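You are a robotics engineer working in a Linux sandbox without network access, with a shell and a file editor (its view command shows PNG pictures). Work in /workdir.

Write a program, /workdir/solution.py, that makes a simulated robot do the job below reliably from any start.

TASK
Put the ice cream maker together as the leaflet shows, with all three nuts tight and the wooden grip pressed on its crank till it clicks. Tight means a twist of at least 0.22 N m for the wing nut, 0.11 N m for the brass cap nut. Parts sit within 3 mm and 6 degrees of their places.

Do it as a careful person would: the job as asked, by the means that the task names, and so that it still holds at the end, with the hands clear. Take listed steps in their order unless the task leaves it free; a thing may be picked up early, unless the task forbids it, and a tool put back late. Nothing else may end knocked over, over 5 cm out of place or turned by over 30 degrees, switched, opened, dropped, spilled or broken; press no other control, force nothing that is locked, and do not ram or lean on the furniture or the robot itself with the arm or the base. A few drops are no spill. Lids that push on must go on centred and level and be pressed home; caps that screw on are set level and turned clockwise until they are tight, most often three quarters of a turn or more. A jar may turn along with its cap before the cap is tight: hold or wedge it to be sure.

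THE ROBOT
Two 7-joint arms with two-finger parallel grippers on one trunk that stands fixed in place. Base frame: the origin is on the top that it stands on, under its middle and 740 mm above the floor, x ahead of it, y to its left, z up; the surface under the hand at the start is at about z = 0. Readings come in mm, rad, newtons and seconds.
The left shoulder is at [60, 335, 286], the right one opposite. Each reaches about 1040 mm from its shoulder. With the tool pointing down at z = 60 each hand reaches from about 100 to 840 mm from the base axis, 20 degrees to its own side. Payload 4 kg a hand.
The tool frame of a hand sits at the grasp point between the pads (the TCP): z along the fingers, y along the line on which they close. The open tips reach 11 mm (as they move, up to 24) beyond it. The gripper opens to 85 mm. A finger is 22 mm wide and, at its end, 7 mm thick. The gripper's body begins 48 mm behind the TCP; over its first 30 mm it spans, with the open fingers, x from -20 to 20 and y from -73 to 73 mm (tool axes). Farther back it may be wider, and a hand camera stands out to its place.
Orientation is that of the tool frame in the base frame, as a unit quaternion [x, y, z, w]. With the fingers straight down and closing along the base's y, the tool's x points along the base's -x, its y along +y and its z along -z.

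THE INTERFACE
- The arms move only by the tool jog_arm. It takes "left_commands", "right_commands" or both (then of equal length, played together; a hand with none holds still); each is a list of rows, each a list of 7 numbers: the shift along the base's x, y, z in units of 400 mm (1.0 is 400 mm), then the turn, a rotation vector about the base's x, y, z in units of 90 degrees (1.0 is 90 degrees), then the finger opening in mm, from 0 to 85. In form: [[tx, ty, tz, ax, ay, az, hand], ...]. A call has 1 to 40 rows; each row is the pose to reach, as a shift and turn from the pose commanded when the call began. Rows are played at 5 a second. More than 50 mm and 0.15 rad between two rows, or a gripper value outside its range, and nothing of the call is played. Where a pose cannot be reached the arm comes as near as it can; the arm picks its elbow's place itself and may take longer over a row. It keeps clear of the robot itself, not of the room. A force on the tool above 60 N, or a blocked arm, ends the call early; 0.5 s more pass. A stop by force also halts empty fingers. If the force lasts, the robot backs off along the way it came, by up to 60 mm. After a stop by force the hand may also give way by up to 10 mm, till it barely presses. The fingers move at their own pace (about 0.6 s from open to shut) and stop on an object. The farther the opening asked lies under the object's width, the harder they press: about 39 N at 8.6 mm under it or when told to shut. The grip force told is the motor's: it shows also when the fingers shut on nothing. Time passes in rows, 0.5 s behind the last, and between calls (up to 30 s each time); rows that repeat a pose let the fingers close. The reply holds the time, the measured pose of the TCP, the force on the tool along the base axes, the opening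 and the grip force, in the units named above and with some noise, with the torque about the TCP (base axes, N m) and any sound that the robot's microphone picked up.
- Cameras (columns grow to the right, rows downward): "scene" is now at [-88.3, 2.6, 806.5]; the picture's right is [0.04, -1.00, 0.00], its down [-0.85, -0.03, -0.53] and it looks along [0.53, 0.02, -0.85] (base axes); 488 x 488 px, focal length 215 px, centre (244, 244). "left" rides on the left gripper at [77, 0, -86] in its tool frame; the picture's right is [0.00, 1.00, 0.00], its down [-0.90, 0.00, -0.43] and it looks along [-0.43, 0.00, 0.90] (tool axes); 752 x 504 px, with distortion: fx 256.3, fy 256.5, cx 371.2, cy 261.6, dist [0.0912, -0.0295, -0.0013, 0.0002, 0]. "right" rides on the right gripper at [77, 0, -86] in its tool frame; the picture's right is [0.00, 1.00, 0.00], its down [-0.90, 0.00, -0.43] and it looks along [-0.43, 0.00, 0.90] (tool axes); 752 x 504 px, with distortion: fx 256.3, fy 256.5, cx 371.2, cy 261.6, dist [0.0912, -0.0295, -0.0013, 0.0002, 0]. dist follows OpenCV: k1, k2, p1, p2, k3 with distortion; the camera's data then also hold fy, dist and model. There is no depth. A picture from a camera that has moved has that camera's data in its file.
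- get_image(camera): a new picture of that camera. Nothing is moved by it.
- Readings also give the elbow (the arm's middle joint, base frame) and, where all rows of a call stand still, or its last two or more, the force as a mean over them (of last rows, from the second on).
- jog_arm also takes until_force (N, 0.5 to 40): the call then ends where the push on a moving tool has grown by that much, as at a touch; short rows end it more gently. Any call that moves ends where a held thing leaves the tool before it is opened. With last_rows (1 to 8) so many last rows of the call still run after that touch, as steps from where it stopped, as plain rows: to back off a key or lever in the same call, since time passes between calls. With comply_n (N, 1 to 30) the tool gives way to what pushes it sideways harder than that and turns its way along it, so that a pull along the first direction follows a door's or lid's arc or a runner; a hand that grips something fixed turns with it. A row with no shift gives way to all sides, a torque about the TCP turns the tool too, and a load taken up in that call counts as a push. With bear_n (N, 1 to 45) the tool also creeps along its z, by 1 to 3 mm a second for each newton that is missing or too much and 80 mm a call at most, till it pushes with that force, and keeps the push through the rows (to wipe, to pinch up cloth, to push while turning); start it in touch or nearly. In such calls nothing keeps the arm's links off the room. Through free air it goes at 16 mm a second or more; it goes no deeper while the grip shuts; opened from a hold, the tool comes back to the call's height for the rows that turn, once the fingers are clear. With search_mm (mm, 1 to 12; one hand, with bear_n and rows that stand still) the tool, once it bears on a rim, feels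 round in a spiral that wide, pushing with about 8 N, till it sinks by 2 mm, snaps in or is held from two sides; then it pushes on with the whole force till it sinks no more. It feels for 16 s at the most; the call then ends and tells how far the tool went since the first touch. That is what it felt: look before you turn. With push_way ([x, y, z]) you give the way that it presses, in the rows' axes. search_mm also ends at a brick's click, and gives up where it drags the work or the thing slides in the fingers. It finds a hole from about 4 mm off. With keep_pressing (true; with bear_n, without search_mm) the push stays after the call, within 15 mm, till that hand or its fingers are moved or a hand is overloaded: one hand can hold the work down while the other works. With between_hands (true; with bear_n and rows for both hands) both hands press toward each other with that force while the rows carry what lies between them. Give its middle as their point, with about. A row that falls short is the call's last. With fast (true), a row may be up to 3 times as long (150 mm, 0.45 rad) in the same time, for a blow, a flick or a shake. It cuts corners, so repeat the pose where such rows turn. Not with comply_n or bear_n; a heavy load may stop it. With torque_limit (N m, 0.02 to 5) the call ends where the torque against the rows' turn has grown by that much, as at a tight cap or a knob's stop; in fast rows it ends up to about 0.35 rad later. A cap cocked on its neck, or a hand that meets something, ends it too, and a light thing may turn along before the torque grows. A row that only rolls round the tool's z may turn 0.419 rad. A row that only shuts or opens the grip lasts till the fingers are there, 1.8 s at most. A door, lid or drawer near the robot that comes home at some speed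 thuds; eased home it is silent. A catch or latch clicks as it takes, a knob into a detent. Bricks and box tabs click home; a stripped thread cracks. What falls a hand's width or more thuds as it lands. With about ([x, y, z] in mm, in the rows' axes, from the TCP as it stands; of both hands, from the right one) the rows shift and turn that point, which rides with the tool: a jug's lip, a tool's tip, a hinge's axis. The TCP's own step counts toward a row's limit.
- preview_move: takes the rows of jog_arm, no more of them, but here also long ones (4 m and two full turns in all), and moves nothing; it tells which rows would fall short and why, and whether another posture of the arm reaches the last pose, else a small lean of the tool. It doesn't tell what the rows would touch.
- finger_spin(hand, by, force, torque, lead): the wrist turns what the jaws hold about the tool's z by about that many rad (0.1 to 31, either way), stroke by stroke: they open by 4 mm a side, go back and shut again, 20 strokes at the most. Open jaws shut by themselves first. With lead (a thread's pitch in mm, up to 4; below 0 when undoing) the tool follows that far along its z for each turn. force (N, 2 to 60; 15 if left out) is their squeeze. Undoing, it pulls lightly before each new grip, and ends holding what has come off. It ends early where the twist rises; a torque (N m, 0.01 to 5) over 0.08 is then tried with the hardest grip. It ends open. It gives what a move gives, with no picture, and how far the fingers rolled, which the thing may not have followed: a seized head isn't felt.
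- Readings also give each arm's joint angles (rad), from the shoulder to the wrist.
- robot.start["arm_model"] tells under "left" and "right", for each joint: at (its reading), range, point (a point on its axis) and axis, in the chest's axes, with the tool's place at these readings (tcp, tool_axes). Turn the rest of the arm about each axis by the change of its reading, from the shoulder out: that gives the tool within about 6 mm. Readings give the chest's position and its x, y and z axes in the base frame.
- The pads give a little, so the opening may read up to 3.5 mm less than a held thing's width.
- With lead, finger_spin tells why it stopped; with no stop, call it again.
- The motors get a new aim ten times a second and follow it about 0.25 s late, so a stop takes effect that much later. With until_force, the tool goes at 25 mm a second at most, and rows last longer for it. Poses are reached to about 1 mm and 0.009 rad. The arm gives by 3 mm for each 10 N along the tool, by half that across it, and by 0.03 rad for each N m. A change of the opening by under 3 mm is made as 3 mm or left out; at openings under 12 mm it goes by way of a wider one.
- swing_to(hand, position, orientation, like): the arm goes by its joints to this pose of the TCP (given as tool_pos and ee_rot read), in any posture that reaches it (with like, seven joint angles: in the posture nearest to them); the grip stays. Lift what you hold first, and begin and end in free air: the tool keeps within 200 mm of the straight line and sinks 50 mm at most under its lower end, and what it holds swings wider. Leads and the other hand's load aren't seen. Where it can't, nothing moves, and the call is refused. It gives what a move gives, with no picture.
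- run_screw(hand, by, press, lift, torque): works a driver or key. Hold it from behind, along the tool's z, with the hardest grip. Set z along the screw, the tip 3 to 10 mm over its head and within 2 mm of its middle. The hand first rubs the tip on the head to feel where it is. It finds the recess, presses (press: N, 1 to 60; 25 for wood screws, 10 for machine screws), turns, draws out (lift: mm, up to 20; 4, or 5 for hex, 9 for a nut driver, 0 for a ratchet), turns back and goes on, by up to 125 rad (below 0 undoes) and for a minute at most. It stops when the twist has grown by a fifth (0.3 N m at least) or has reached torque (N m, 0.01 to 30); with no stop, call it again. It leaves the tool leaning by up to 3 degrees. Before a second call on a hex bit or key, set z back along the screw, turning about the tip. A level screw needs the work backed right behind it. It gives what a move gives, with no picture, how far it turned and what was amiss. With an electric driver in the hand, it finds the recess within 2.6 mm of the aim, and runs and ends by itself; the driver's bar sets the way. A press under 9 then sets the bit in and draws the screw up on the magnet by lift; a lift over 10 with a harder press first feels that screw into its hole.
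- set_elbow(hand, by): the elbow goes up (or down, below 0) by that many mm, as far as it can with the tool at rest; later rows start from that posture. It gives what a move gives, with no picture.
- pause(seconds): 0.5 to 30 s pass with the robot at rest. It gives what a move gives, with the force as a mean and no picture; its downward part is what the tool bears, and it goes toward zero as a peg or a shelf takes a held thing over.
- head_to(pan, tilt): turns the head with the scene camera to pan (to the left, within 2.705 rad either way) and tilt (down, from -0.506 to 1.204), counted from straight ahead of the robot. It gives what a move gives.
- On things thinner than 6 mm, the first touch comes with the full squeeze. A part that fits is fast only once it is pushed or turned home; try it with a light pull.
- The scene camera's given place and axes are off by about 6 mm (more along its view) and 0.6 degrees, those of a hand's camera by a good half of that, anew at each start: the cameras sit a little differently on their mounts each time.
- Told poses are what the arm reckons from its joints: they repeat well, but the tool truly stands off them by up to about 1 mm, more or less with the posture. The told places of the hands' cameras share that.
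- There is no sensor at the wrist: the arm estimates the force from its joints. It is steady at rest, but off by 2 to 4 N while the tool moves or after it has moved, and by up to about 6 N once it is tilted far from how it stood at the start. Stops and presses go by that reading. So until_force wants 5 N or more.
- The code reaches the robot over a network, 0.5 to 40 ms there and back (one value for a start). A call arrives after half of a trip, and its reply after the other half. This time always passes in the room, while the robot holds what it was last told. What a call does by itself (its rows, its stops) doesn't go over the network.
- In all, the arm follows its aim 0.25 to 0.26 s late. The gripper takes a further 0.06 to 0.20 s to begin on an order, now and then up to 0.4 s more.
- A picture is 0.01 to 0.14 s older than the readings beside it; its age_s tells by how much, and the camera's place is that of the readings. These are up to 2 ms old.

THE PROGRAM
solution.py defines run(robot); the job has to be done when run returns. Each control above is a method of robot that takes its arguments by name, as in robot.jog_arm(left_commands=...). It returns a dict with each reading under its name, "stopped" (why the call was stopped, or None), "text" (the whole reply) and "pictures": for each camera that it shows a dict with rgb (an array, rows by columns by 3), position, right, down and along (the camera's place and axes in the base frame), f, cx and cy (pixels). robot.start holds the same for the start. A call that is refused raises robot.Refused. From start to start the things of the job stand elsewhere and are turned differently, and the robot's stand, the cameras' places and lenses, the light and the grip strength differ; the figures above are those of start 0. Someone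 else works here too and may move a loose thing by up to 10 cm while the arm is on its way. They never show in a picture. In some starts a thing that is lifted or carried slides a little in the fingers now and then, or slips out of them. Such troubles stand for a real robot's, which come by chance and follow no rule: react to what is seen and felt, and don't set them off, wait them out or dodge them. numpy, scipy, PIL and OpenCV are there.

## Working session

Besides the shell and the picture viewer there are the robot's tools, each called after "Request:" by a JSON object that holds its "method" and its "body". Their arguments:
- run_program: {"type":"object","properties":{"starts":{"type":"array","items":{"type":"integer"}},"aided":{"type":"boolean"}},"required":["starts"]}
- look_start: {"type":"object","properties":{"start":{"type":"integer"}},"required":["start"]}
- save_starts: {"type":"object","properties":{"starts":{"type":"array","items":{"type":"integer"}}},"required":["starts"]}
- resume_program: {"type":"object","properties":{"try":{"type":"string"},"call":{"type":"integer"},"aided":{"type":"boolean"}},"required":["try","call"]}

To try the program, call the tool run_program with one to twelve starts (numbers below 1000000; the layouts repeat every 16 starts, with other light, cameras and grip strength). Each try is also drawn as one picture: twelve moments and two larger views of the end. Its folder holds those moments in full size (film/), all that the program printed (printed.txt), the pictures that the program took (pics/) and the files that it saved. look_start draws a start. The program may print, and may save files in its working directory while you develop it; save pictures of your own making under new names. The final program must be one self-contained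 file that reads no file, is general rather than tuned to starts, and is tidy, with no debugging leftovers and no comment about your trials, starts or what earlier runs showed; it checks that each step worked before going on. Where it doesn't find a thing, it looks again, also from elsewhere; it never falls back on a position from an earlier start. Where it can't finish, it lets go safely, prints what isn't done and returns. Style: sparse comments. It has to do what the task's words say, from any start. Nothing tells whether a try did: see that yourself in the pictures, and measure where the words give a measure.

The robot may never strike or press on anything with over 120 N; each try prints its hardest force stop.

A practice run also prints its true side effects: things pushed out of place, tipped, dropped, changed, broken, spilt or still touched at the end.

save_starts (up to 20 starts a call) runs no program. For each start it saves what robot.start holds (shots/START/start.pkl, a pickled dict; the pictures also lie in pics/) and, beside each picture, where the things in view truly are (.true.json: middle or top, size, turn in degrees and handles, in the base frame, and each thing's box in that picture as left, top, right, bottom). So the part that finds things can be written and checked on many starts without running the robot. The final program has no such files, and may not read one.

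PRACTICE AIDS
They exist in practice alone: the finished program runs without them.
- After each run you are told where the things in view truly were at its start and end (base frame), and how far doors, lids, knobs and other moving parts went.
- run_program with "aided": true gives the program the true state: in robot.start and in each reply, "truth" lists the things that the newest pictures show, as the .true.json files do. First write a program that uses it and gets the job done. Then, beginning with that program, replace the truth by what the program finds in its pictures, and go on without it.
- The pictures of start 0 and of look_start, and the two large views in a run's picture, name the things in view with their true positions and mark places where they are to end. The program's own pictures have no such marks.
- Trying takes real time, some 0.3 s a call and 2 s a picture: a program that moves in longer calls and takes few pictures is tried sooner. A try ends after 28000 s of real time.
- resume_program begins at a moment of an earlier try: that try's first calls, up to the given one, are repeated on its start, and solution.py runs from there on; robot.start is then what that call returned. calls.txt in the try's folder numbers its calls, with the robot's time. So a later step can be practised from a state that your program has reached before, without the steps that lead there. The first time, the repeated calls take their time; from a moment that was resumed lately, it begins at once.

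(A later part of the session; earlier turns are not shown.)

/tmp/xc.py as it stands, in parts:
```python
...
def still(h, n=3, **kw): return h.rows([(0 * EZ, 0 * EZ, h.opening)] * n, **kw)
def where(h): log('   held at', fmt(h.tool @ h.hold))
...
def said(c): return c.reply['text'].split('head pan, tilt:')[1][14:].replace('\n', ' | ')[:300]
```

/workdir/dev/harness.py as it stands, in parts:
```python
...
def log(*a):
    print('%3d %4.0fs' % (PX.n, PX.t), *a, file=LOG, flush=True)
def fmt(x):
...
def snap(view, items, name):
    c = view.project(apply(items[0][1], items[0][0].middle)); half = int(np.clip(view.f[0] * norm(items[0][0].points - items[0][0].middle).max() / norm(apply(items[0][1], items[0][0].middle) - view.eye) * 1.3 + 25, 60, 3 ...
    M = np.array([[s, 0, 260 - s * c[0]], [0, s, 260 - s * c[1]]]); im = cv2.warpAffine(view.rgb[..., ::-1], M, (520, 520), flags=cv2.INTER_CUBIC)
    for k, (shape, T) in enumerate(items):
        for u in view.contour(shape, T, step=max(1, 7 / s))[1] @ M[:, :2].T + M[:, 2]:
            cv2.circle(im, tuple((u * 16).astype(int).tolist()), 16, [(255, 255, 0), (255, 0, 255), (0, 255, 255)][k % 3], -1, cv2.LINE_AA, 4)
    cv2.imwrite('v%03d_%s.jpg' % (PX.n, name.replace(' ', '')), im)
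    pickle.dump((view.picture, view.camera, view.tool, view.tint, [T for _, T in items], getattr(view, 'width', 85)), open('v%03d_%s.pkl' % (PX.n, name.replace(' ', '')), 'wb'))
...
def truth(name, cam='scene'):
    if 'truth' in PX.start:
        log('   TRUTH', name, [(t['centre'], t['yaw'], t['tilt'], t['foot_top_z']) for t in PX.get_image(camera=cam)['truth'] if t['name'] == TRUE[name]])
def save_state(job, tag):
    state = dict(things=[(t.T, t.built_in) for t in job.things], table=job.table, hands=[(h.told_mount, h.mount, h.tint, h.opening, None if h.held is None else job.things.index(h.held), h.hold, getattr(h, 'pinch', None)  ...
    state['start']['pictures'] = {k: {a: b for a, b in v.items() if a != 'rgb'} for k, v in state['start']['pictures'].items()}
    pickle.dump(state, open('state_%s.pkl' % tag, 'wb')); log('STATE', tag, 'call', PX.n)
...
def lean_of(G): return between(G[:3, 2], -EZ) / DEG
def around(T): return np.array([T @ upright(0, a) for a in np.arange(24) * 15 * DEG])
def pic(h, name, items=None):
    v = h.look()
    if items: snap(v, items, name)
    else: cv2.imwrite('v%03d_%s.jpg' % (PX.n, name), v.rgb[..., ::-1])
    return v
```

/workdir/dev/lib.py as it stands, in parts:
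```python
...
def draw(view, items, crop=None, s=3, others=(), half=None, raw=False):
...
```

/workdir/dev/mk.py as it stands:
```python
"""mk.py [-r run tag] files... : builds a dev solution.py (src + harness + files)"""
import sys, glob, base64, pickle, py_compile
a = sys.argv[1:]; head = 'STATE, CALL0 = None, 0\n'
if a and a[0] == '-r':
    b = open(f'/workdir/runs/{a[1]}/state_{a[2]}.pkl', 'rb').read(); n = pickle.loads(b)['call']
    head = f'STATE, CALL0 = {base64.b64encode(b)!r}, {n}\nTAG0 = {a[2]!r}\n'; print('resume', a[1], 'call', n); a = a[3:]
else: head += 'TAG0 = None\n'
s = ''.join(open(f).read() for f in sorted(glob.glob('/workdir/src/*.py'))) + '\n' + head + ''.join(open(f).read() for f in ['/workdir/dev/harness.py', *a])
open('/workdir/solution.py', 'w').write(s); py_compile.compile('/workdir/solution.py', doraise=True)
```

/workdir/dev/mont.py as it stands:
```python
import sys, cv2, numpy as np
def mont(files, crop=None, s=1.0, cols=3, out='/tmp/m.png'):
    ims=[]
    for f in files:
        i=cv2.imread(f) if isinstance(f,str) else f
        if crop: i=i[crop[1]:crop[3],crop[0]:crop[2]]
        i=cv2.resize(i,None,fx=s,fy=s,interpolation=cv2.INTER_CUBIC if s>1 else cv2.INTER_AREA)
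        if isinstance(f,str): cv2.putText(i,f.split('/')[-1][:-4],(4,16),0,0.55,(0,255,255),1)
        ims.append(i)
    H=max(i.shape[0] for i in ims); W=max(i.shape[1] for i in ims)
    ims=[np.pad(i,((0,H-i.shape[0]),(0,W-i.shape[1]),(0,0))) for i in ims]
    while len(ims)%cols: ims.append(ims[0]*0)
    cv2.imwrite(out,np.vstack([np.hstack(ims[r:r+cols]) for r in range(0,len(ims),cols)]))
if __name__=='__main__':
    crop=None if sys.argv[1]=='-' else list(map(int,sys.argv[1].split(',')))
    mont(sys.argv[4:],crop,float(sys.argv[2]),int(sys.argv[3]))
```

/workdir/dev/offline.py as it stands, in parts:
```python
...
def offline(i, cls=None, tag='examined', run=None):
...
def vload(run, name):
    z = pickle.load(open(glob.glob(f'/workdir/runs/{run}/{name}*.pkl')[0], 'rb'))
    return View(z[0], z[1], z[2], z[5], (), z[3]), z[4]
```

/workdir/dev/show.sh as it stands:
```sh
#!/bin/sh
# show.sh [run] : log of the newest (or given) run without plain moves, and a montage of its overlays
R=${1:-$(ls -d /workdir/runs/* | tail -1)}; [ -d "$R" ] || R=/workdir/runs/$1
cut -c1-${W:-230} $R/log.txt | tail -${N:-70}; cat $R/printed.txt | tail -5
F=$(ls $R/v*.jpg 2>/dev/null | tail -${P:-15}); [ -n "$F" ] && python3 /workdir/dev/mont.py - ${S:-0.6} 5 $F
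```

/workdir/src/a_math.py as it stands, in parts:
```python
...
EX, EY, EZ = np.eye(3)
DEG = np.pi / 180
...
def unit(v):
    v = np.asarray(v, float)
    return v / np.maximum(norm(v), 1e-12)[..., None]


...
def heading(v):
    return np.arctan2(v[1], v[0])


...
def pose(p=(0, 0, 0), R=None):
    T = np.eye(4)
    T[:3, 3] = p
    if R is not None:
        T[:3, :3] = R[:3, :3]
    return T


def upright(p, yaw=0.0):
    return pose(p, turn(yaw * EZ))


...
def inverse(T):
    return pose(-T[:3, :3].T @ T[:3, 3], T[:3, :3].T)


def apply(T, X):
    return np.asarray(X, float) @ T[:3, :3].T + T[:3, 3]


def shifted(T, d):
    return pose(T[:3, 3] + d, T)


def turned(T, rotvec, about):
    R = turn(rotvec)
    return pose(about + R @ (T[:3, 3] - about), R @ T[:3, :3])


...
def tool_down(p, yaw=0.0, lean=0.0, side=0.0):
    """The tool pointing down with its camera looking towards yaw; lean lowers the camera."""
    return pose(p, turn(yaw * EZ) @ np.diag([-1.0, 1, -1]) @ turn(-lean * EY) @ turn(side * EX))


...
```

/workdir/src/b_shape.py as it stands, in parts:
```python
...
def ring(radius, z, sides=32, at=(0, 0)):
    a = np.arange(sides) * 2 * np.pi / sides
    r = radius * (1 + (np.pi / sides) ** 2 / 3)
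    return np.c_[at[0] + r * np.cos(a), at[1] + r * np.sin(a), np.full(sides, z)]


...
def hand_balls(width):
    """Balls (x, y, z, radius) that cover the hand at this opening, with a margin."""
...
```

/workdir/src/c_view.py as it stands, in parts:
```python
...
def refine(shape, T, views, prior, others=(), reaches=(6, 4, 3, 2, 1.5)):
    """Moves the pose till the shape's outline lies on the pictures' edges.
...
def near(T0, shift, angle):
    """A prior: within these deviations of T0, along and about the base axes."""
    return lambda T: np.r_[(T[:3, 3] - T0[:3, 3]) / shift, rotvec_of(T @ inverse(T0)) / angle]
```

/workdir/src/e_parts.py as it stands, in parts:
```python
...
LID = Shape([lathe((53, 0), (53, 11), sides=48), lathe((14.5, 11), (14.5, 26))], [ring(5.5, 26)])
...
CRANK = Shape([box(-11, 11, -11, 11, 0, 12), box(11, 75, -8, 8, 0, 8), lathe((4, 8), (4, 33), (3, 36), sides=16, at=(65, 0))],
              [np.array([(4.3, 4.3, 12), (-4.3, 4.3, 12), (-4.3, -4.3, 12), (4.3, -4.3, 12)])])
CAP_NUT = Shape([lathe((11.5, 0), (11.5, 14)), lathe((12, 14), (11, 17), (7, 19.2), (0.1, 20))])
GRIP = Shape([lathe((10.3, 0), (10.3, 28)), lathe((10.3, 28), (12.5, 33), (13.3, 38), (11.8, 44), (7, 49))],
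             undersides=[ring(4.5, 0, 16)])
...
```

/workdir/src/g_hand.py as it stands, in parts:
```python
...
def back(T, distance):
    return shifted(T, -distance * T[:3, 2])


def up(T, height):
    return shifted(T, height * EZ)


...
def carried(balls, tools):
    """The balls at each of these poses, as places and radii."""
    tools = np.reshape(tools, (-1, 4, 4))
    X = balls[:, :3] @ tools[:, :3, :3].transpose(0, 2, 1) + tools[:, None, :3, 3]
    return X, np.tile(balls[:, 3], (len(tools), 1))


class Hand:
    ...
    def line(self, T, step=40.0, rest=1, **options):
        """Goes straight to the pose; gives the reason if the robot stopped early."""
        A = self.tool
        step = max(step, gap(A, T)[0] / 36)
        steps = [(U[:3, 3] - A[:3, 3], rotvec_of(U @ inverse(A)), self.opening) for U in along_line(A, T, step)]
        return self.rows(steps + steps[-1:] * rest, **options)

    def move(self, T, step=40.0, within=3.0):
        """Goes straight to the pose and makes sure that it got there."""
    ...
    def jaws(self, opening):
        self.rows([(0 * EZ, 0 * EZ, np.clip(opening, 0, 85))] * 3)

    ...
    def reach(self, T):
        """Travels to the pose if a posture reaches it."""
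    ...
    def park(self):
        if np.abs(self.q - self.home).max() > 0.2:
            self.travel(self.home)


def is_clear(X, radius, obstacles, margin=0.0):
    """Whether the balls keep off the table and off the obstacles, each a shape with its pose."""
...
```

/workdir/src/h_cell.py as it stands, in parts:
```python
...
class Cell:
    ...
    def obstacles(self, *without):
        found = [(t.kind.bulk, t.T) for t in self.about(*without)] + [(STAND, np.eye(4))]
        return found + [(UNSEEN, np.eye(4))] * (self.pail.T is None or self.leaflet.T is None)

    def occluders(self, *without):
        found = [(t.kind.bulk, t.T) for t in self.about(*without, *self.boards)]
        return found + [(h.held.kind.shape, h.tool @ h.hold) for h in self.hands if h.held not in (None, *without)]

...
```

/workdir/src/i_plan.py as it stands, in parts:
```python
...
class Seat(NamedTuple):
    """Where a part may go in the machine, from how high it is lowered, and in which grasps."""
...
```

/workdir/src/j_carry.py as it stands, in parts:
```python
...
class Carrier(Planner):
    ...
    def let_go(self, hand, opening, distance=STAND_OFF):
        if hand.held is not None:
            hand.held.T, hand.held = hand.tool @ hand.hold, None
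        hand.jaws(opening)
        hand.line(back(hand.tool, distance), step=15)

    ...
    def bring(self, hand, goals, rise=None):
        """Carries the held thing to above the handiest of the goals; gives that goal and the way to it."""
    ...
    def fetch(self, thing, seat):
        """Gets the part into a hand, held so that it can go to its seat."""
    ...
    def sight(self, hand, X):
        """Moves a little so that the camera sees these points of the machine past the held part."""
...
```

Request:
{"method": "resume_program", "body": {"try": "032_start26", "call": 532, "aided": true}}

```text
start 26: the program ran to its end; ended at 1285 s after 88 calls; force stops 0; side effects: ic grip is still touched; picture: runs/034_start26/film.png
truly, at the start (base frame, mm): ice cream pail middle [311.0, -170.0, 104.0], turned 135.0 degrees; cream can middle [135.0, -48.0, 78.0], turned 133.0 degrees; dasher middle [330.0, 24.0, 32.0], turned 75.0 degrees; can lid middle [498.0, -294.0, 21.0], turned 135.0 degrees; cross frame middle [674.0, -339.0, 29.0], turned 44.0 degrees; crank arm middle [569.0, -234.0, 26.0], turned 135.0 degrees; wing nut middle [721.0, -374.0, 8.0], turned 110.0 degrees; wing nut middle [655.0, -130.0, 16.0], turned 25.0 degrees; brass cap nut middle [534.0, -43.0, 10.0], turned -162.0 degrees; crank grip middle [717.0, -167.0, 16.0], turned 45.0 degrees; ice cream maker leaflet middle [370.0, -550.0, 133.0], turned 139.0 degrees
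truly, at the end (base frame, mm): ice cream pail middle [312.0, -170.0, 104.0], turned 135.0 degrees; cream can middle [311.0, -170.0, 89.0], turned -94.0 degrees; dasher middle [312.0, -170.0, 123.0], turned -56.0 degrees; can lid middle [312.0, -171.0, 166.0], turned -120.0 degrees; cross frame middle [312.0, -171.0, 192.0], turned 135.0 degrees; crank arm middle [336.0, -148.0, 221.0], turned 44.0 degrees; wing nut middle [389.0, -248.0, 205.0], turned -45.0 degrees; brass cap nut middle [313.0, -170.0, 226.0], turned -178.0 degrees; crank grip middle [333.0, -78.0, 212.0], turned -17.0 degrees; ice cream parts board middle [217.0, 113.0, 9.0], turned 135.0 degrees; ice cream parts board middle [590.0, -272.0, 9.0], turned 135.0 degrees
```

```bash
cd /workdir; W=260 P=10 S=0.7 N=60 dev/show.sh
```

```text
537 1155s    TRUTH crank [([337.0, -148.0, 221.0], 41.0, 1, [203.0, 240.0])]
538 1155s    TRUTH dasher [([312.0, -170.0, 123.0], -58.0, 1, [20.0, 227.0])]
545 1174s study grip -> [1] [ 695.9 -179.7   22.4] z[ 0.845  0.504 -0.18 ] yaw 120.8 like 0.83 
548 1182s study grip -> [2] [ 695.4 -179.    20.8] z[ 0.859  0.494 -0.138] yaw 119.9 like 0.86 0.74 
548 1182s plan grip -> [5] right cost 5.4 lean 7/0 pinch [ 0.  0. 12.] w21 at [-0.   0.  18.7] [ 602.1 -261.    27.1] z[-0.494  0.855 -0.156] yaw -150.0 
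552 1190s study grip -> [3] [ 695.4 -178.6   21.2] z[ 0.858  0.491 -0.152] yaw 119.8 like 0.83 0.77 0.78 
552 1190s pinpoint grip -> None [ 695.9 -177.9   19. ] z[ 0.854  0.499 -0.148] yaw 120.3 
554 1195s      jog_arm r {'until_force': 8} [704.2, -172.8, 35.5] F [-0.3, -1.9, 0.4] Mz -0.04 w 41.7  
558 1199s check_hold -> . grip pinch at [-0.4 -0.1 18. ] axis [-0.966 -0.006  0.257] w 19.6 sup 0.85 
558 1199s pick grip -> True  (1.7s)
562 1206s check_hold -> . grip pinch at [-0.3 -0.2 18.1] axis [-0.965 -0.027  0.262] w 19.6 sup 0.82 
564 1210s      jog_arm r {'until_force': 6} [597.7, -252.4, 43.7] F [1.2, -0.5, 2.8] Mz 0.17 w 19.6  
572 1227s study grip -> [1] [ 608.2 -264.9   19.2] z[-0.504  0.855  0.121] yaw -149.5 like 0.85 
575 1236s study grip -> [2] [ 608.  -264.9   16.1] z[-0.502  0.845  0.184] yaw -149.3 like 0.84 0.77 
575 1236s plan grip -> [5] right cost 1.3 lean 34/0 pinch [ 0.  0. 38.] w26 at [ 0.   0.  17.3] final 
582 1248s study grip -> [3] [ 607.5 -265.8   17.1] z[-0.496  0.855  0.151] yaw -149.9 like 0.82 0.73 0.84 
582 1248s pinpoint grip -> None [ 606.9 -265.6   18.2] z[-0.501  0.852  0.15 ] yaw -149.5 
584 1253s      jog_arm r {'until_force': 8} [583.3, -224.2, 38.3] F [0.2, -1.0, 0.1] Mz 0.16 w 46.4  
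588 1257s check_hold -> . grip pinch at [-0.6  0.  17.8] axis [-0.699  0.004 -0.715] w 25.7 sup 0.86 
588 1257s pick grip -> True  (1.8s)
589 1257s    TRUTH grip [([596.0, -245.0, 70.0], 12.0, 86, [53.0, 87.0])]
592 1266s STATE grip_held call 592
595 1268s check_hold -> . grip pinch at [-0.7 -0.1 18. ] axis [-0.7    0.005 -0.714] w 25.7 sup 0.91 
595 1268s pinpoint pail -> None [ 308.9 -169.1   -0. ] z[-0.001  0.007  1.   ] yaw -44.7 
595 1268s crank [ 311.2 -167.3  201.2] z[0.018 0.029 0.999] yaw 42.5
596 1268s    TRUTH crank [([337.0, -148.0, 221.0], 41.0, 1, [203.0, 240.0])]
596 1268s top [ 359.7 -122.3  235.1]
602 1272s    TRUTH grip [([358.0, -122.0, 267.0], -48.0, 5, [242.0, 293.0])]
603 1275s      jog_arm r {'until_force': 6} [365.6, -134.2, 289.7] F [0.9, -0.9, 1.9] Mz -0.09 w 25.7 row 8 (right hand): the force on the tool changed by as much as was asked; 's line, as far along as the tool g 
603 1275s    held at [ 359.6 -123.2  239.2] z[-0.009  0.007  1.   ] yaw -150.1
604 1275s    TRUTH grip [([358.0, -122.0, 263.0], -48.0, 5, [237.0, 289.0])]
604 1275s stopped in row 8 (right hand): the force on the tool changed by as much as was asked; the commanded pose now lies on the row's line, as far along as the tool got
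606 1275s STATE grip_down call 606
607 1278s      jog_arm r {'bear_n': 8} [364.6, -132.0, 289.4] F [0.1, -3.0, 6.4] Mz 0.13 w 25.7  
607 1278s    held at [ 358.5 -121.   238.9] z[-0.006  0.007  1.   ] yaw -150.1
607 1278s 
608 1278s    TRUTH grip [([357.0, -120.0, 263.0], -48.0, 6, [237.0, 289.0])]
609 1278s    TRUTH crank [([336.0, -148.0, 221.0], 44.0, 1, [203.0, 240.0])]
610 1280s      jog_arm r {'bear_n': 14} [360.8, -122.3, 279.5] F [0.9, 0.1, 6.2] Mz -0.01 w 25.7  
610 1280s    held at [ 355.  -111.2  229. ] z[-0.012  0.006  1.   ] yaw -150.2
610 1280s 
611 1280s    TRUTH grip [([357.0, -116.0, 256.0], -47.0, 33, [227.0, 285.0])]
612 1280s    TRUTH crank [([338.0, -149.0, 221.0], 40.0, 1, [203.0, 240.0])]
613 1282s      jog_arm r {'bear_n': 20} [350.9, -107.0, 259.0] F [1.4, -0.9, 3.9] Mz 0.0 w 25.7  
613 1282s    held at [345.  -96.  208.5] z[-0.011  0.008  1.   ] yaw -150.2
613 1282s 
614 1282s    TRUTH grip [([349.0, -105.0, 244.0], -30.0, 68, [221.0, 267.0])]
615 1282s    TRUTH crank [([336.0, -148.0, 221.0], 42.0, 1, [203.0, 240.0])]
616 1284s      jog_arm r {'bear_n': 28} [334.4, -79.3, 224.5] F [0.1, -1.4, 0.2] Mz -0.07 w 25.7  
616 1284s    held at [328.4 -68.3 174. ] z[-0.008  0.007  1.   ] yaw -150.3
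616 1284s 
617 1284s    TRUTH grip [([333.0, -78.0, 212.0], -17.0, 77, [191.0, 233.0])]
618 1284s    TRUTH crank [([336.0, -148.0, 221.0], 44.0, 1, [203.0, 240.0])]
```

View /tmp/m.png

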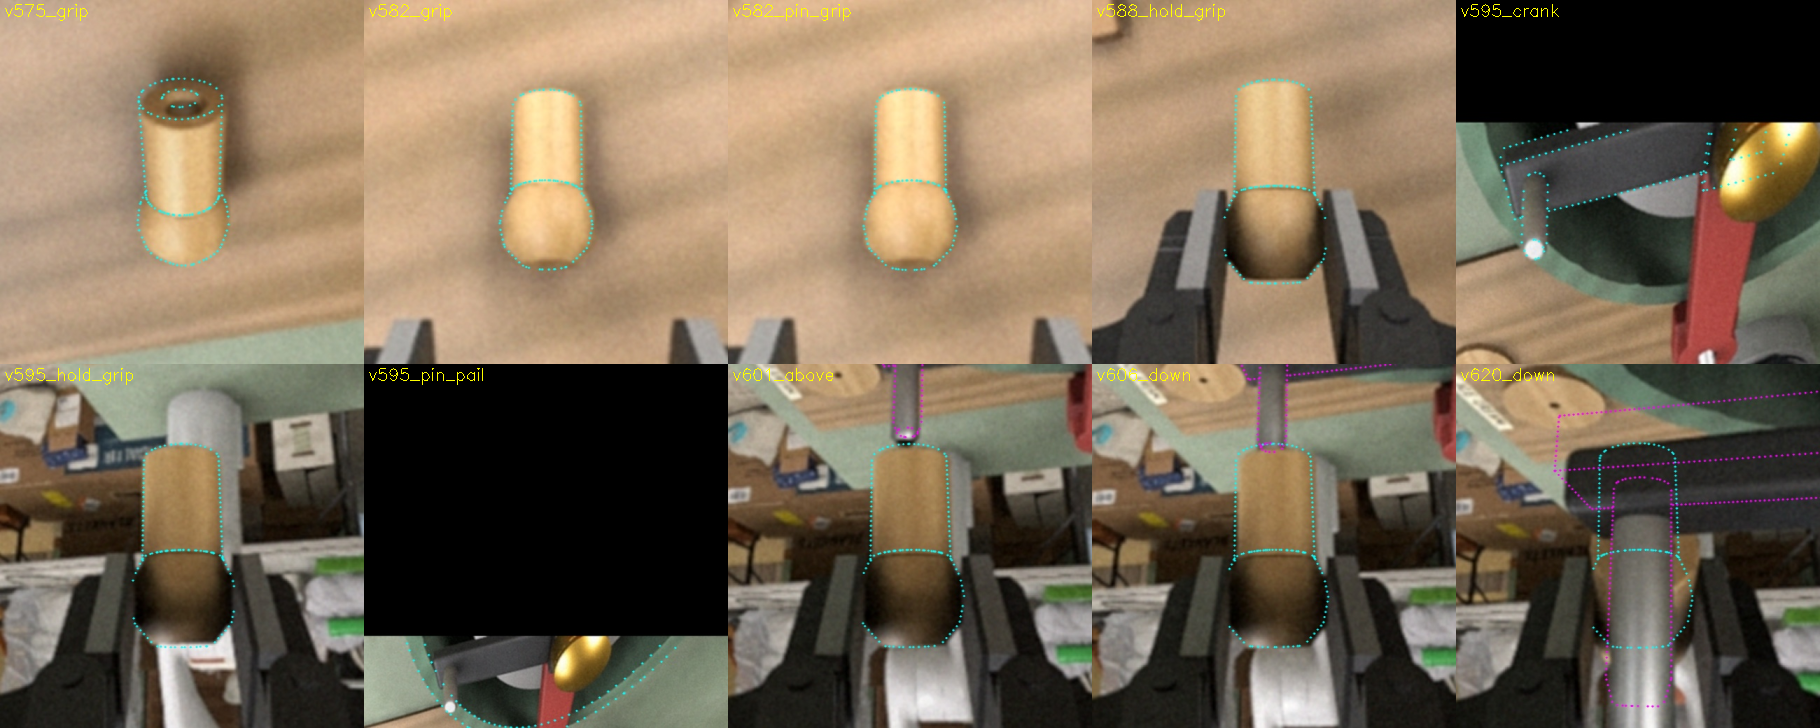

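```bash
cd /workdir; cat > /tmp/x19.py <<'EOF'
def side_views(c, h, thing, name, leans=(40,), dist=110):
    n = 0
    for lean in leans:
        for yaw in np.arange(0, 360, 30) * DEG:
            T = tool_down(0, yaw, lean * DEG); cam = T @ h.mount
            T = shifted(T, thing.middle - apply(cam, dist * unit([0, -0.3, 1])))
            if is_clear(*carried(hand_balls(84) + [0, 0, 0, 5], T), c.obstacles()) and h.reach(T):
                h.jaws(85); pic(h, name, [(thing.kind.shape, thing.T)]); n += 1; break
def go(c):
    h = c.hands[1]; b = h.other; b.opening = 15; h.opening = 40
    c.let_go(h, 44); c.cap.T = c.pail.T @ pose([0, 0, 216]); c.cap.built_in = True
    b.jaws(30); b.line(back(b.tool, 65), step=15); truth('crank'); truth('dasher'); b.park()
    side_views(c, h, c.cap, 'capside', (50, 62), 120); truth('cap nut', 'right')
    pin = lambda: c.crank.T @ pose([65, 0, 8])
    seat = Seat(around(pin()), 45, lambda G, p: lean_of(G) < 5)
    h = c.fetch(c.grip, seat); truth('grip', h.side)
    goal, way = c.bring(h, seat.poses, seat.rise); save_state(c, 'grip_held')
    v = c.sight(h, apply(pin(), ring(8, 25, 8)))
    T = upright(apply(c.pail.T, [0, 0, 204]), heading(c.crank.T[:3, 0]))
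    c.crank.T = refine(CRANK, T, [v], near(T, np.array([1.5, 1.5, 0.2]), np.array([0.015, 0.015, 0.1])), c.occluders(c.crank))
    log('crank', fmt(c.crank.T)); snap(v, [(CRANK, c.crank.T)], 'crank'); truth('crank')
    top = apply(c.crank.T, [65, 0, 36]); log('top', top)
    goal = pose(top, goal)
    h.hold = turned(h.hold, np.cross(h.hold[:3, 2], -EZ), apply(h.hold, [0, 0, 25]))
    tool = goal @ inverse(h.hold)
    h.move(up(tool, 8), within=1); pic(h, 'above', [(GRIP, h.tool @ h.hold), (CRANK, c.crank.T)]); truth('grip', h.side)
    h.line(up(tool, -32), step=1, until_force=6); where(h); truth('grip', h.side); log(said(c)); pic(h, 'down', [(GRIP, h.tool @ h.hold), (CRANK, c.crank.T)])
    save_state(c, 'grip_down')
    if (h.tool @ h.hold)[2, 3] > 232: return
    for f in (8, 14, 20, 28):
        still(h, 8, bear_n=f); where(h); log(said(c)); truth('grip', h.side); truth('crank')
    pic(h, 'down', [(GRIP, h.tool @ h.hold), (CRANK, c.crank.T)])
    c.let_go(h, 50); c.grip.built_in = True; truth('grip', h.side)
    side_views(c, h, c.grip, 'gripside', (50, 62), 120)
EOF
python3 dev/mk.py -r 032_start26 spin3 /tmp/xc.py /tmp/x19.py
```

```text
resume 032_start26 call 532
```

Request:
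{"method": "resume_program", "body": {"try": "032_start26", "call": 532, "aided": true}}

```text
start 26: the program ran to its end; ended at 1360 s after 116 calls; force stops 0; side effects: ic grip is still touched; picture: runs/035_start26/film.png
truly, at the start (base frame, mm): ice cream pail middle [311.0, -170.0, 104.0], turned 135.0 degrees; cream can middle [135.0, -48.0, 78.0], turned 133.0 degrees; dasher middle [330.0, 24.0, 32.0], turned 75.0 degrees; can lid middle [498.0, -294.0, 21.0], turned 135.0 degrees; cross frame middle [674.0, -339.0, 29.0], turned 44.0 degrees; crank arm middle [569.0, -234.0, 26.0], turned 135.0 degrees; wing nut middle [721.0, -374.0, 8.0], turned 110.0 degrees; wing nut middle [655.0, -130.0, 16.0], turned 25.0 degrees; brass cap nut middle [534.0, -43.0, 10.0], turned -162.0 degrees; crank grip middle [717.0, -167.0, 16.0], turned 45.0 degrees; ice cream maker leaflet middle [370.0, -550.0, 133.0], turned 139.0 degrees
truly, at the end (base frame, mm): ice cream pail middle [312.0, -170.0, 104.0], turned 135.0 degrees; cream can middle [311.0, -170.0, 89.0], turned -94.0 degrees; can lid middle [312.0, -171.0, 166.0], turned -120.0 degrees; cross frame middle [312.0, -171.0, 192.0], turned 135.0 degrees; crank arm middle [337.0, -148.0, 221.0], turned 41.0 degrees; wing nut middle [389.0, -248.0, 205.0], turned -45.0 degrees; wing nut middle [655.0, -130.0, 16.0], turned 25.0 degrees; brass cap nut middle [313.0, -170.0, 226.0], turned 180.0 degrees; crank grip middle [360.0, -125.0, 264.0], turned 110.0 degrees; ice cream parts board middle [590.0, -272.0, 9.0], turned 135.0 degrees; ice cream parts board middle [217.0, 113.0, 9.0], turned 135.0 degrees
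```

```bash
cd /workdir; W=230 P=15 S=0.6 N=70 dev/show.sh
```

```text
537 1155s    TRUTH crank [([337.0, -148.0, 221.0], 41.0, 1, [203.0, 240.0])]
538 1155s    TRUTH dasher []
553 1192s    TRUTH cap nut [([313.0, -170.0, 226.0], 180.0, 1, [216.0, 236.0])]
558 1201s study grip -> [1] [ 695.3 -179.3   18.5] z[ 0.866  0.498 -0.054] yaw 119.9 like 0.82 
563 1211s study grip -> [2] [ 695.4 -178.8   21. ] z[ 0.858  0.49  -0.155] yaw 119.7 like 0.82 0.77 
563 1211s plan grip -> [5] right cost 8.8 lean 6/0 pinch [ 0.  0. 12.] w21 at [-0.   0.  18.7] [ 602.1 -261.    27.1] z[-0.494  0.855 -0.156] yaw -150.0 
567 1219s study grip -> [3] [ 695.5 -178.6   20.6] z[ 0.857  0.492 -0.153] yaw 119.9 like 0.81 0.78 0.77 
567 1219s pinpoint grip -> None [ 696.2 -177.8   19. ] z[ 0.854  0.497 -0.151] yaw 120.2 
569 1224s      jog_arm r {'until_force': 8} [704.8, -172.6, 36.1] F [-0.4, -0.6, 0.4] Mz 0.16 w 41.7  
573 1228s check_hold -> . grip pinch at [ 0.  -0.1 18.5] axis [-0.967 -0.003  0.254] w 19.6 sup 0.80 
573 1228s pick grip -> True  (1.6s)
577 1236s check_hold -> . grip pinch at [ 0.1 -0.1 18.4] axis [-0.966 -0.016  0.259] w 19.6 sup 0.81 
579 1239s      jog_arm r {'until_force': 6} [596.9, -252.3, 44.0] F [0.0, -2.6, 2.7] Mz 0.03 w 19.6  
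587 1256s study grip -> [1] [ 605.8 -267.6   18.2] z[-0.511  0.847  0.146] yaw -148.9 like 0.87 
590 1266s study grip -> [2] [ 605.4 -268.5   17.7] z[-0.499  0.859  0.115] yaw -149.8 like 0.89 0.75 
590 1266s plan grip -> [5] right cost 5.3 lean 38/0 pinch [ 0.  0. 38.] w26 at [ 0.   0.  17.3] [ 590. -240.    8.] z[0. 0. 1.] yaw 30.0 
597 1278s study grip -> [3] [ 604.9 -268.6   17.8] z[-0.492  0.86   0.131] yaw -150.2 like 0.87 0.75 0.80 
597 1278s pinpoint grip -> None [ 604.2 -268.3   18.2] z[-0.502  0.855  0.131] yaw -149.6 
599 1283s      jog_arm r {'until_force': 8} [580.0, -226.9, 36.7] F [-0.5, -0.8, 0.0] Mz 0.19 w 46.4  
603 1286s check_hold -> . grip pinch at [ 0.7 -0.  17.4] axis [-0.683  0.013 -0.73 ] w 26.0 sup 0.89 
603 1286s pick grip -> True  (1.7s)
606 1298s check_hold -> . grip pinch at [ 0.8  0.1 17.3] axis [-0.669  0.013 -0.743] w 26.0 sup 0.87 
608 1302s      jog_arm r {'until_force': 6} [584.9, -230.2, 59.8] F [-0.9, -1.7, 3.3] Mz 0.08 w 26.0  
616 1317s study grip -> [1] [ 588.7 -237.9    7.9] z[ 0.001 -0.014  1.   ] yaw 30.0 like 0.81 
619 1325s study grip -> [2] [ 589.4 -239.9    7.2] z[-0.018  0.042  0.999] yaw 30.0 like 0.81 0.66 
619 1325s plan grip -> [5] right cost 0.0 lean 0/-0 pinch [ 0.  0. 38.] w26 at [ 0.   0.  17.3] final 
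623 1334s study grip -> [3] [ 590.5 -239.1   10.3] z[-0.043  0.013  0.999] yaw 30.0 like 0.81 0.71 0.74 
623 1334s pinpoint grip -> None [ 590.4 -238.9    8. ] z[ 0.    -0.001  1.   ] yaw 30.0 
626 1340s      jog_arm r {'until_force': 8} [590.6, -239.4, 63.6] F [1.9, -0.8, 0.9] Mz 0.01 w 46.4  
630 1344s check_hold -> . grip pinch at [ 1.1  0.  17.8] axis [ 0.001 -0.002 -1.   ] w 25.7 sup 0.81 
630 1344s pick grip -> True  (1.7s)
631 1344s    TRUTH grip [([590.0, -239.0, 82.0], 125.0, 0, [58.0, 107.0])]
634 1350s STATE grip_held call 634
637 1352s check_hold -> . grip pinch at [ 1.3  0.  17.5] axis [-0.003 -0.001 -1.   ] w 25.7 sup 0.82 
637 1352s pinpoint pail -> None [ 311.2 -171.     0.3] z[0.004 0.005 1.   ] yaw -44.9 
637 1352s crank [ 313.8 -170.8  204.3] z[0.001 0.    1.   ] yaw 45.4
638 1352s    TRUTH crank [([337.0, -148.0, 221.0], 41.0, 1, [203.0, 240.0])]
638 1352s top [ 359.5 -124.6  240.2]
644 1356s    TRUTH grip [([359.0, -125.0, 273.0], 110.0, 1, [248.0, 297.0])]
645 1360s      jog_arm r {'until_force': 6} [359.7, -125.2, 294.9] F [0.4, -1.8, 2.2] Mz 0.27 w 25.7 row 13 (right hand): the force on the tool changed by as much as was asked; 's line, as far along as the tool  
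645 1360s    held at [ 359.4 -124.3  239.4] z[0.    0.007 1.   ] yaw 14.7
646 1360s    TRUTH grip [([359.0, -125.0, 264.0], 110.0, 1, [239.0, 288.0])]
646 1360s stopped in row 13 (right hand): the force on the tool changed by as much as was asked; the commanded pose now lies on the row's line, as far along as the tool got
648 1360s STATE grip_down call 648
```

View /tmp/m.png

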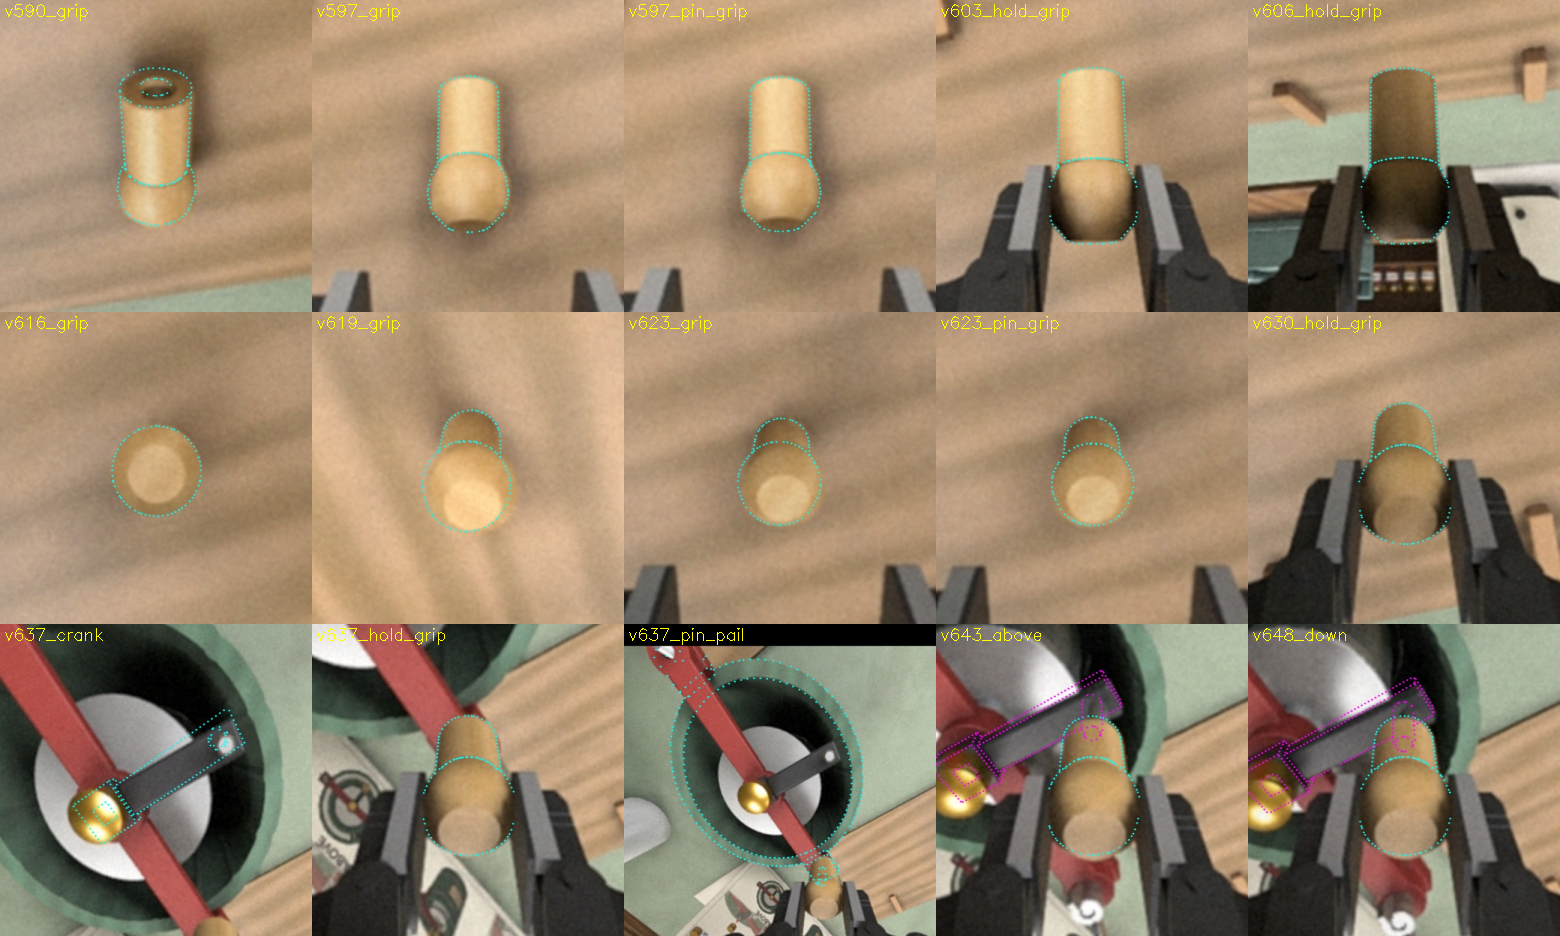

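```bash
cd /workdir; cat dev/lib.py | head -100; cat dev/offline.py; ls runs/035_start26/*.pkl | head -40
```

```text
import glob, pickle, json, sys, os, time
for _f in sorted(glob.glob('/workdir/src/*.py')):
    exec(compile(open(_f).read(), _f, 'exec'))
sys.path.insert(0, '/workdir/dev')
from mont import mont
np.set_printoptions(precision=2, suppress=True, linewidth=200)

def draw(view, items, crop=None, s=3, others=(), half=None, raw=False):
    if crop is None and half:
        c = view.project(apply(items[0][1], (items[0][0].points.max(0)+items[0][0].points.min(0))/2)); crop = [int(c[0]-half), int(c[1]-half), int(c[0]+half), int(c[1]+half)]
    if crop is None: crop = [0, 0, *view.size]
    M = np.array([[s, 0, -s*crop[0]+(s-1)/2], [0, s, -s*crop[1]+(s-1)/2]], float)
    im = cv2.warpAffine(view.rgb[..., ::-1], M, (int(s*(crop[2]-crop[0])), int(s*(crop[3]-crop[1]))), flags=cv2.INTER_CUBIC)
    if raw: return im
    for k, (shape, T) in enumerate(items):
        X, uv, n = view.contour(shape, T, others, step=max(1.0, 5/s))
        for u in uv @ M[:, :2].T + M[:, 2]:
            cv2.circle(im, tuple((u*16).astype(int).tolist()), 14, [(255,255,0),(255,0,255),(0,255,255),(0,0,255)][k%4], -1, cv2.LINE_AA, 4)
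    return im

_m = {}
def loadv(run, name, hand=None):
    z = pickle.load(open(f'/workdir/runs/{run}/{name}.pkl', 'rb')); p = z['pic']; r = z['read']
    cam = told_camera(p)
    h = hand or min(HANDS, key=lambda h: norm(cam[:3, 3] - r[h + '_tool_pos']))
    if (run, h) not in _m:
        vs = []
        for f in sorted(glob.glob(f'/workdir/runs/{run}/pics/*_{h}.png'))[:5]:
            q = json.load(open(f[:-3] + 'json')); q['rgb'] = cv2.imread(f)[..., ::-1].copy(); vs.append(View(q, np.eye(4)))
        _m[run, h] = finger_mount(vs)
    tool = cam @ inverse(pose([76.8, 0, -86.5 if h == 'left' else -86.95], axes([-0.4305, 0, 0.9025], EY)))
    return View(p, tool @ _m[run, h], tool, r[h + '_width'])
def free(T0): return near(T0, 30, 1)
def flat(T): return np.r_[T[:2, 2] / 0.002]
def each_solid(shape, T, views, its=(4, 3, 2, 1.5, 1.5)):
    """Fit shift and scale per solid to check dimensions."""
    for i, so in enumerate(shape.solids):
        c = (so.max(0) + so.min(0)) / 2; x = np.r_[0, 0, 0, 0, 0, 0.]; half = (so.max(0) - so.min(0)) / 2
        rest = [(Shape([s for j, s in enumerate(shape.solids) if j != i]), T)] if len(shape.solids) > 1 else []
        for reach in its:
            sh = Shape([c + x[:3] + (so - c) * (1 + x[3:] / half)]); seen = []
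            for v in views:
                X, uv, n = v.contour(sh, T, rest, step=1.5)
                if len(X) < 3: continue
                s = np.arange(-reach, reach + .01, .125); e = v.edge(uv[:, None] + s[:, None] * n[:, None], n[:, None]); k = e.argmax(1)
                ok = (k > 0) & (k < len(s) - 1) & (e.max(1) > 0.015)
                seen.append((v, ((apply(inverse(T), X) - c - x[:3]) / (1 + x[3:] / half))[ok], (uv + s[k][:, None] * n)[ok], n[ok]))
            x = least_squares(lambda x: np.concatenate([np.sum((v.project(apply(T, c + x[:3] + X * (1 + x[3:] / half))) - uv) * n, 1) for v, X, uv, n in seen] + [x * .1]), x, loss='cauchy', f_scale=.5).x
            x[3:] = np.maximum(x[3:], -0.8 * half)
        print(i, 'lo', c + x[:3] - half - x[3:], 'hi', c + x[:3] + half + x[3:], ' was', c - half, c + half)

def circle(T, views, r, z, at=(0, 0), others=(), its=(5, 3, 2, 1.5), tag='', fixz=False):
    x = np.array([at[0], at[1], z, r], float); a = np.arange(90) * 4 * DEG; u = np.c_[np.cos(a), np.sin(a), 0 * a]
    for reach in its:
        seen = []
        for v in views:
            X = apply(T, x[:3] + x[3] * u); uv = v.project(X); n = unit(np.roll(uv, 1, 0) - np.roll(uv, -1, 0))[:, ::-1] * [1, -1]
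            s = np.arange(-reach, reach + .01, .125); e = v.edge(uv[:, None] + s[:, None] * n[:, None], n[:, None]); k = e.argmax(1)
            ok = (k > 0) & (k < len(s) - 1) & (e.max(1) > 0.012) & v.shows(X, others)
            seen.append((v, u[ok], (uv + s[k][:, None] * n)[ok], n[ok]))
        o = least_squares(lambda x: np.concatenate([np.sum((v.project(apply(T, x[:3] + x[3] * u)) - uv) * n, 1) for v, u, uv, n in seen] + [[(x[2] - z) * (100 if fixz else .1)]]), x, loss='cauchy', f_scale=.5); x = o.x
    print(tag, 'circle xy', x[:2], 'z %.1f r %.2f' % (x[2], x[3]), 'n', len(o.fun), 'med %.2f' % np.median(np.abs(o.fun)))

def survey(i):
    """views (hand views..., scene last), truth dict of layout"""
    f = glob.glob(f'/workdir/runs/01[12]_start{i}/survey.pkl')[0]; z = pickle.load(open(f, 'rb')); st = z['start']
    views = []
    for h in HANDS:
        tool = pose(st[h + '_tool_pos'], Rotation.from_quat(st[h + '_ee_rot']).as_matrix())
        told = inverse(tool) @ told_camera(st['pictures'][h])
        pics = [st['pictures'][h]] + [p for s, p, r in z['pics'] if s == h]
        m = finger_mount([View(p, np.eye(4)) for p in pics])
        for p in pics:
            T = told_camera(p) @ inverse(told); views.append(View(p, T @ m, T, 85.0))
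    p = z['scene']['pictures']['scene']; views.append(View(p, told_camera(p)))
    return views, truth_of(i)
def truth_of(i):
    out = {}
    for f in glob.glob(f'/workdir/shots/*/pics/*.true.json'):
        if int(f.split('/')[3]) % 16 == i % 16:
            for t in json.load(open(f))['things']:
                L = out.setdefault(t['name'], [])
                if not any(norm(np.array(t['centre']) - u['centre']) < 6 for u in L): L.append(t)
    return out
_S = {}
def sv(i):
    if not _S: _S.update(pickle.load(open('/tmp/surveys.pkl', 'rb')))
    return [View(p, c, t) for p, c, t in _S[i][0]], _S[i][1]
def ortho(v, T, z, hx, hy, s=2):
    X = apply(T, grid(np.arange(-hx, hx, 1 / s), np.arange(-hy, hy, 1 / s), [z])); uv = v.project(X).astype(np.float32).reshape(int(2 * hx * s), -1, 2)
    im = cv2.remap(v.rgb[..., ::-1].copy(), uv, None, cv2.INTER_CUBIC)
    for x in range(-hx, hx, 20):
        for y in range(-hy, hy, 20): cv2.circle(im, (int((y + hy) * s), int((x + hx) * s)), 3 if x * y == 0 else 1, (255, 0, 0), -1)
    return im
exec(open('/workdir/dev/lib.py').read())
TRUE = {'pail': 'ice cream pail', 'can': 'cream can', 'dasher': 'dasher', 'lid': 'can lid', 'frame': 'cross frame', 'crank': 'crank arm', 'cap nut': 'brass cap nut', 'grip': 'crank grip', 'wing nut': 'wing nut', 'board': 'ice cream parts board', 'leaflet': 'ice cream maker leaflet'}
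class Fake:
    class Refused(Exception): pass
def rundir(i): return glob.glob(f'/workdir/runs/01[45]_start{16 + i % 16}')[0]
def offline(i, cls=None, tag='examined', run=None):
    state = pickle.load(open((run or rundir(i)) + f'/state_{tag}.pkl', 'rb'))
    r = Fake(); r.start = {**pickle.load(open(f'/workdir/shots/{16 + i % 16}/start.pkl', 'rb')), **state['start']}
    job = (cls or Cell)(r); job.table, job.calibrated = state['table'], True
    for t, x in zip(job.things, state['things']): t.T, t.built_in = x
    for h, x in zip(job.hands, state['hands']):
        h.told_mount, h.mount, h.tint = x[:3]; T = h.arm.forward(h.home[None])[0][0]
        job.reply.update({h.side + '_tool_pos': T[:3, 3], h.side + '_ee_rot': Rotation.from_matrix(T[:3, :3]).as_quat(), h.side + '_joint angles': h.home})
    return job
def run_views(c, run, upto=None):
    """views of the survey, from the run's pictures"""
    out = []; scene = None
    for f in sorted(glob.glob(run + '/pics/*.png')):
        side = f[:-4].split('_')[-1]
        if f.split('/')[-1].startswith('000'): continue
        p = json.load(open(f[:-3] + 'json')); p['rgb'] = cv2.imread(f)[..., ::-1].copy()
        if side == 'scene':
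            scene = View(p, told_camera(p), robot=[(STAND, np.eye(4))] + [h.as_obstacle() for h in c.hands]); scene.tint = table_tint([scene]); break
        out.append(c.hands[side == 'right'].view_of(p))
    return out, scene
def vload(run, name):
    z = pickle.load(open(glob.glob(f'/workdir/runs/{run}/{name}*.pkl')[0], 'rb'))
    return View(z[0], z[1], z[2], z[5], (), z[3]), z[4]
runs/035_start26/state_grip_down.pkl
runs/035_start26/state_grip_held.pkl
runs/035_start26/v545_capside.pkl
runs/035_start26/v552_capside.pkl
runs/035_start26/v558_grip.pkl
runs/035_start26/v563_grip.pkl
runs/035_start26/v567_grip.pkl
runs/035_start26/v567_pin_grip.pkl
runs/035_start26/v573_hold_grip.pkl
runs/035_start26/v577_hold_grip.pkl
runs/035_start26/v587_grip.pkl
runs/035_start26/v590_grip.pkl
runs/035_start26/v597_grip.pkl
runs/035_start26/v597_pin_grip.pkl
runs/035_start26/v603_hold_grip.pkl
runs/035_start26/v606_hold_grip.pkl
runs/035_start26/v616_grip.pkl
runs/035_start26/v619_grip.pkl
runs/035_start26/v623_grip.pkl
runs/035_start26/v623_pin_grip.pkl
runs/035_start26/v630_hold_grip.pkl
runs/035_start26/v637_crank.pkl
runs/035_start26/v637_hold_grip.pkl
runs/035_start26/v637_pin_pail.pkl
runs/035_start26/v643_above.pkl
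runs/035_start26/v648_down.pkl
```

```bash
cd /workdir; cat > /tmp/t.py <<'EOF'
exec(open('/workdir/dev/offline.py').read())
ims = []
for run, name, sh, half in [('035_start26', 'v545', CAP_NUT, 50), ('035_start26', 'v552', CAP_NUT, 50), ('031_start26', 'v501_hold', CAP_NUT, 50), ('035_start26', 'v603', GRIP, 75), ('035_start26', 'v606', GRIP, 75), ('035_start26', 'v590', GRIP, 50), ('021_start26', 'v162', LID, 100), ('021_start26', 'v125', LID, 100)]:
    v, Ts = vload(run, name); ims.append(draw(v, [(sh, Ts[0])], half=half, s=240 / half, raw=name in ('v545', 'v552', 'v162', 'v125'))[:478, :478])
cv2.imwrite('/tmp/m.png', np.vstack([np.hstack(ims[:4]), np.hstack(ims[4:])]))
EOF
python3 /tmp/t.py
```

```text
(no output)
```

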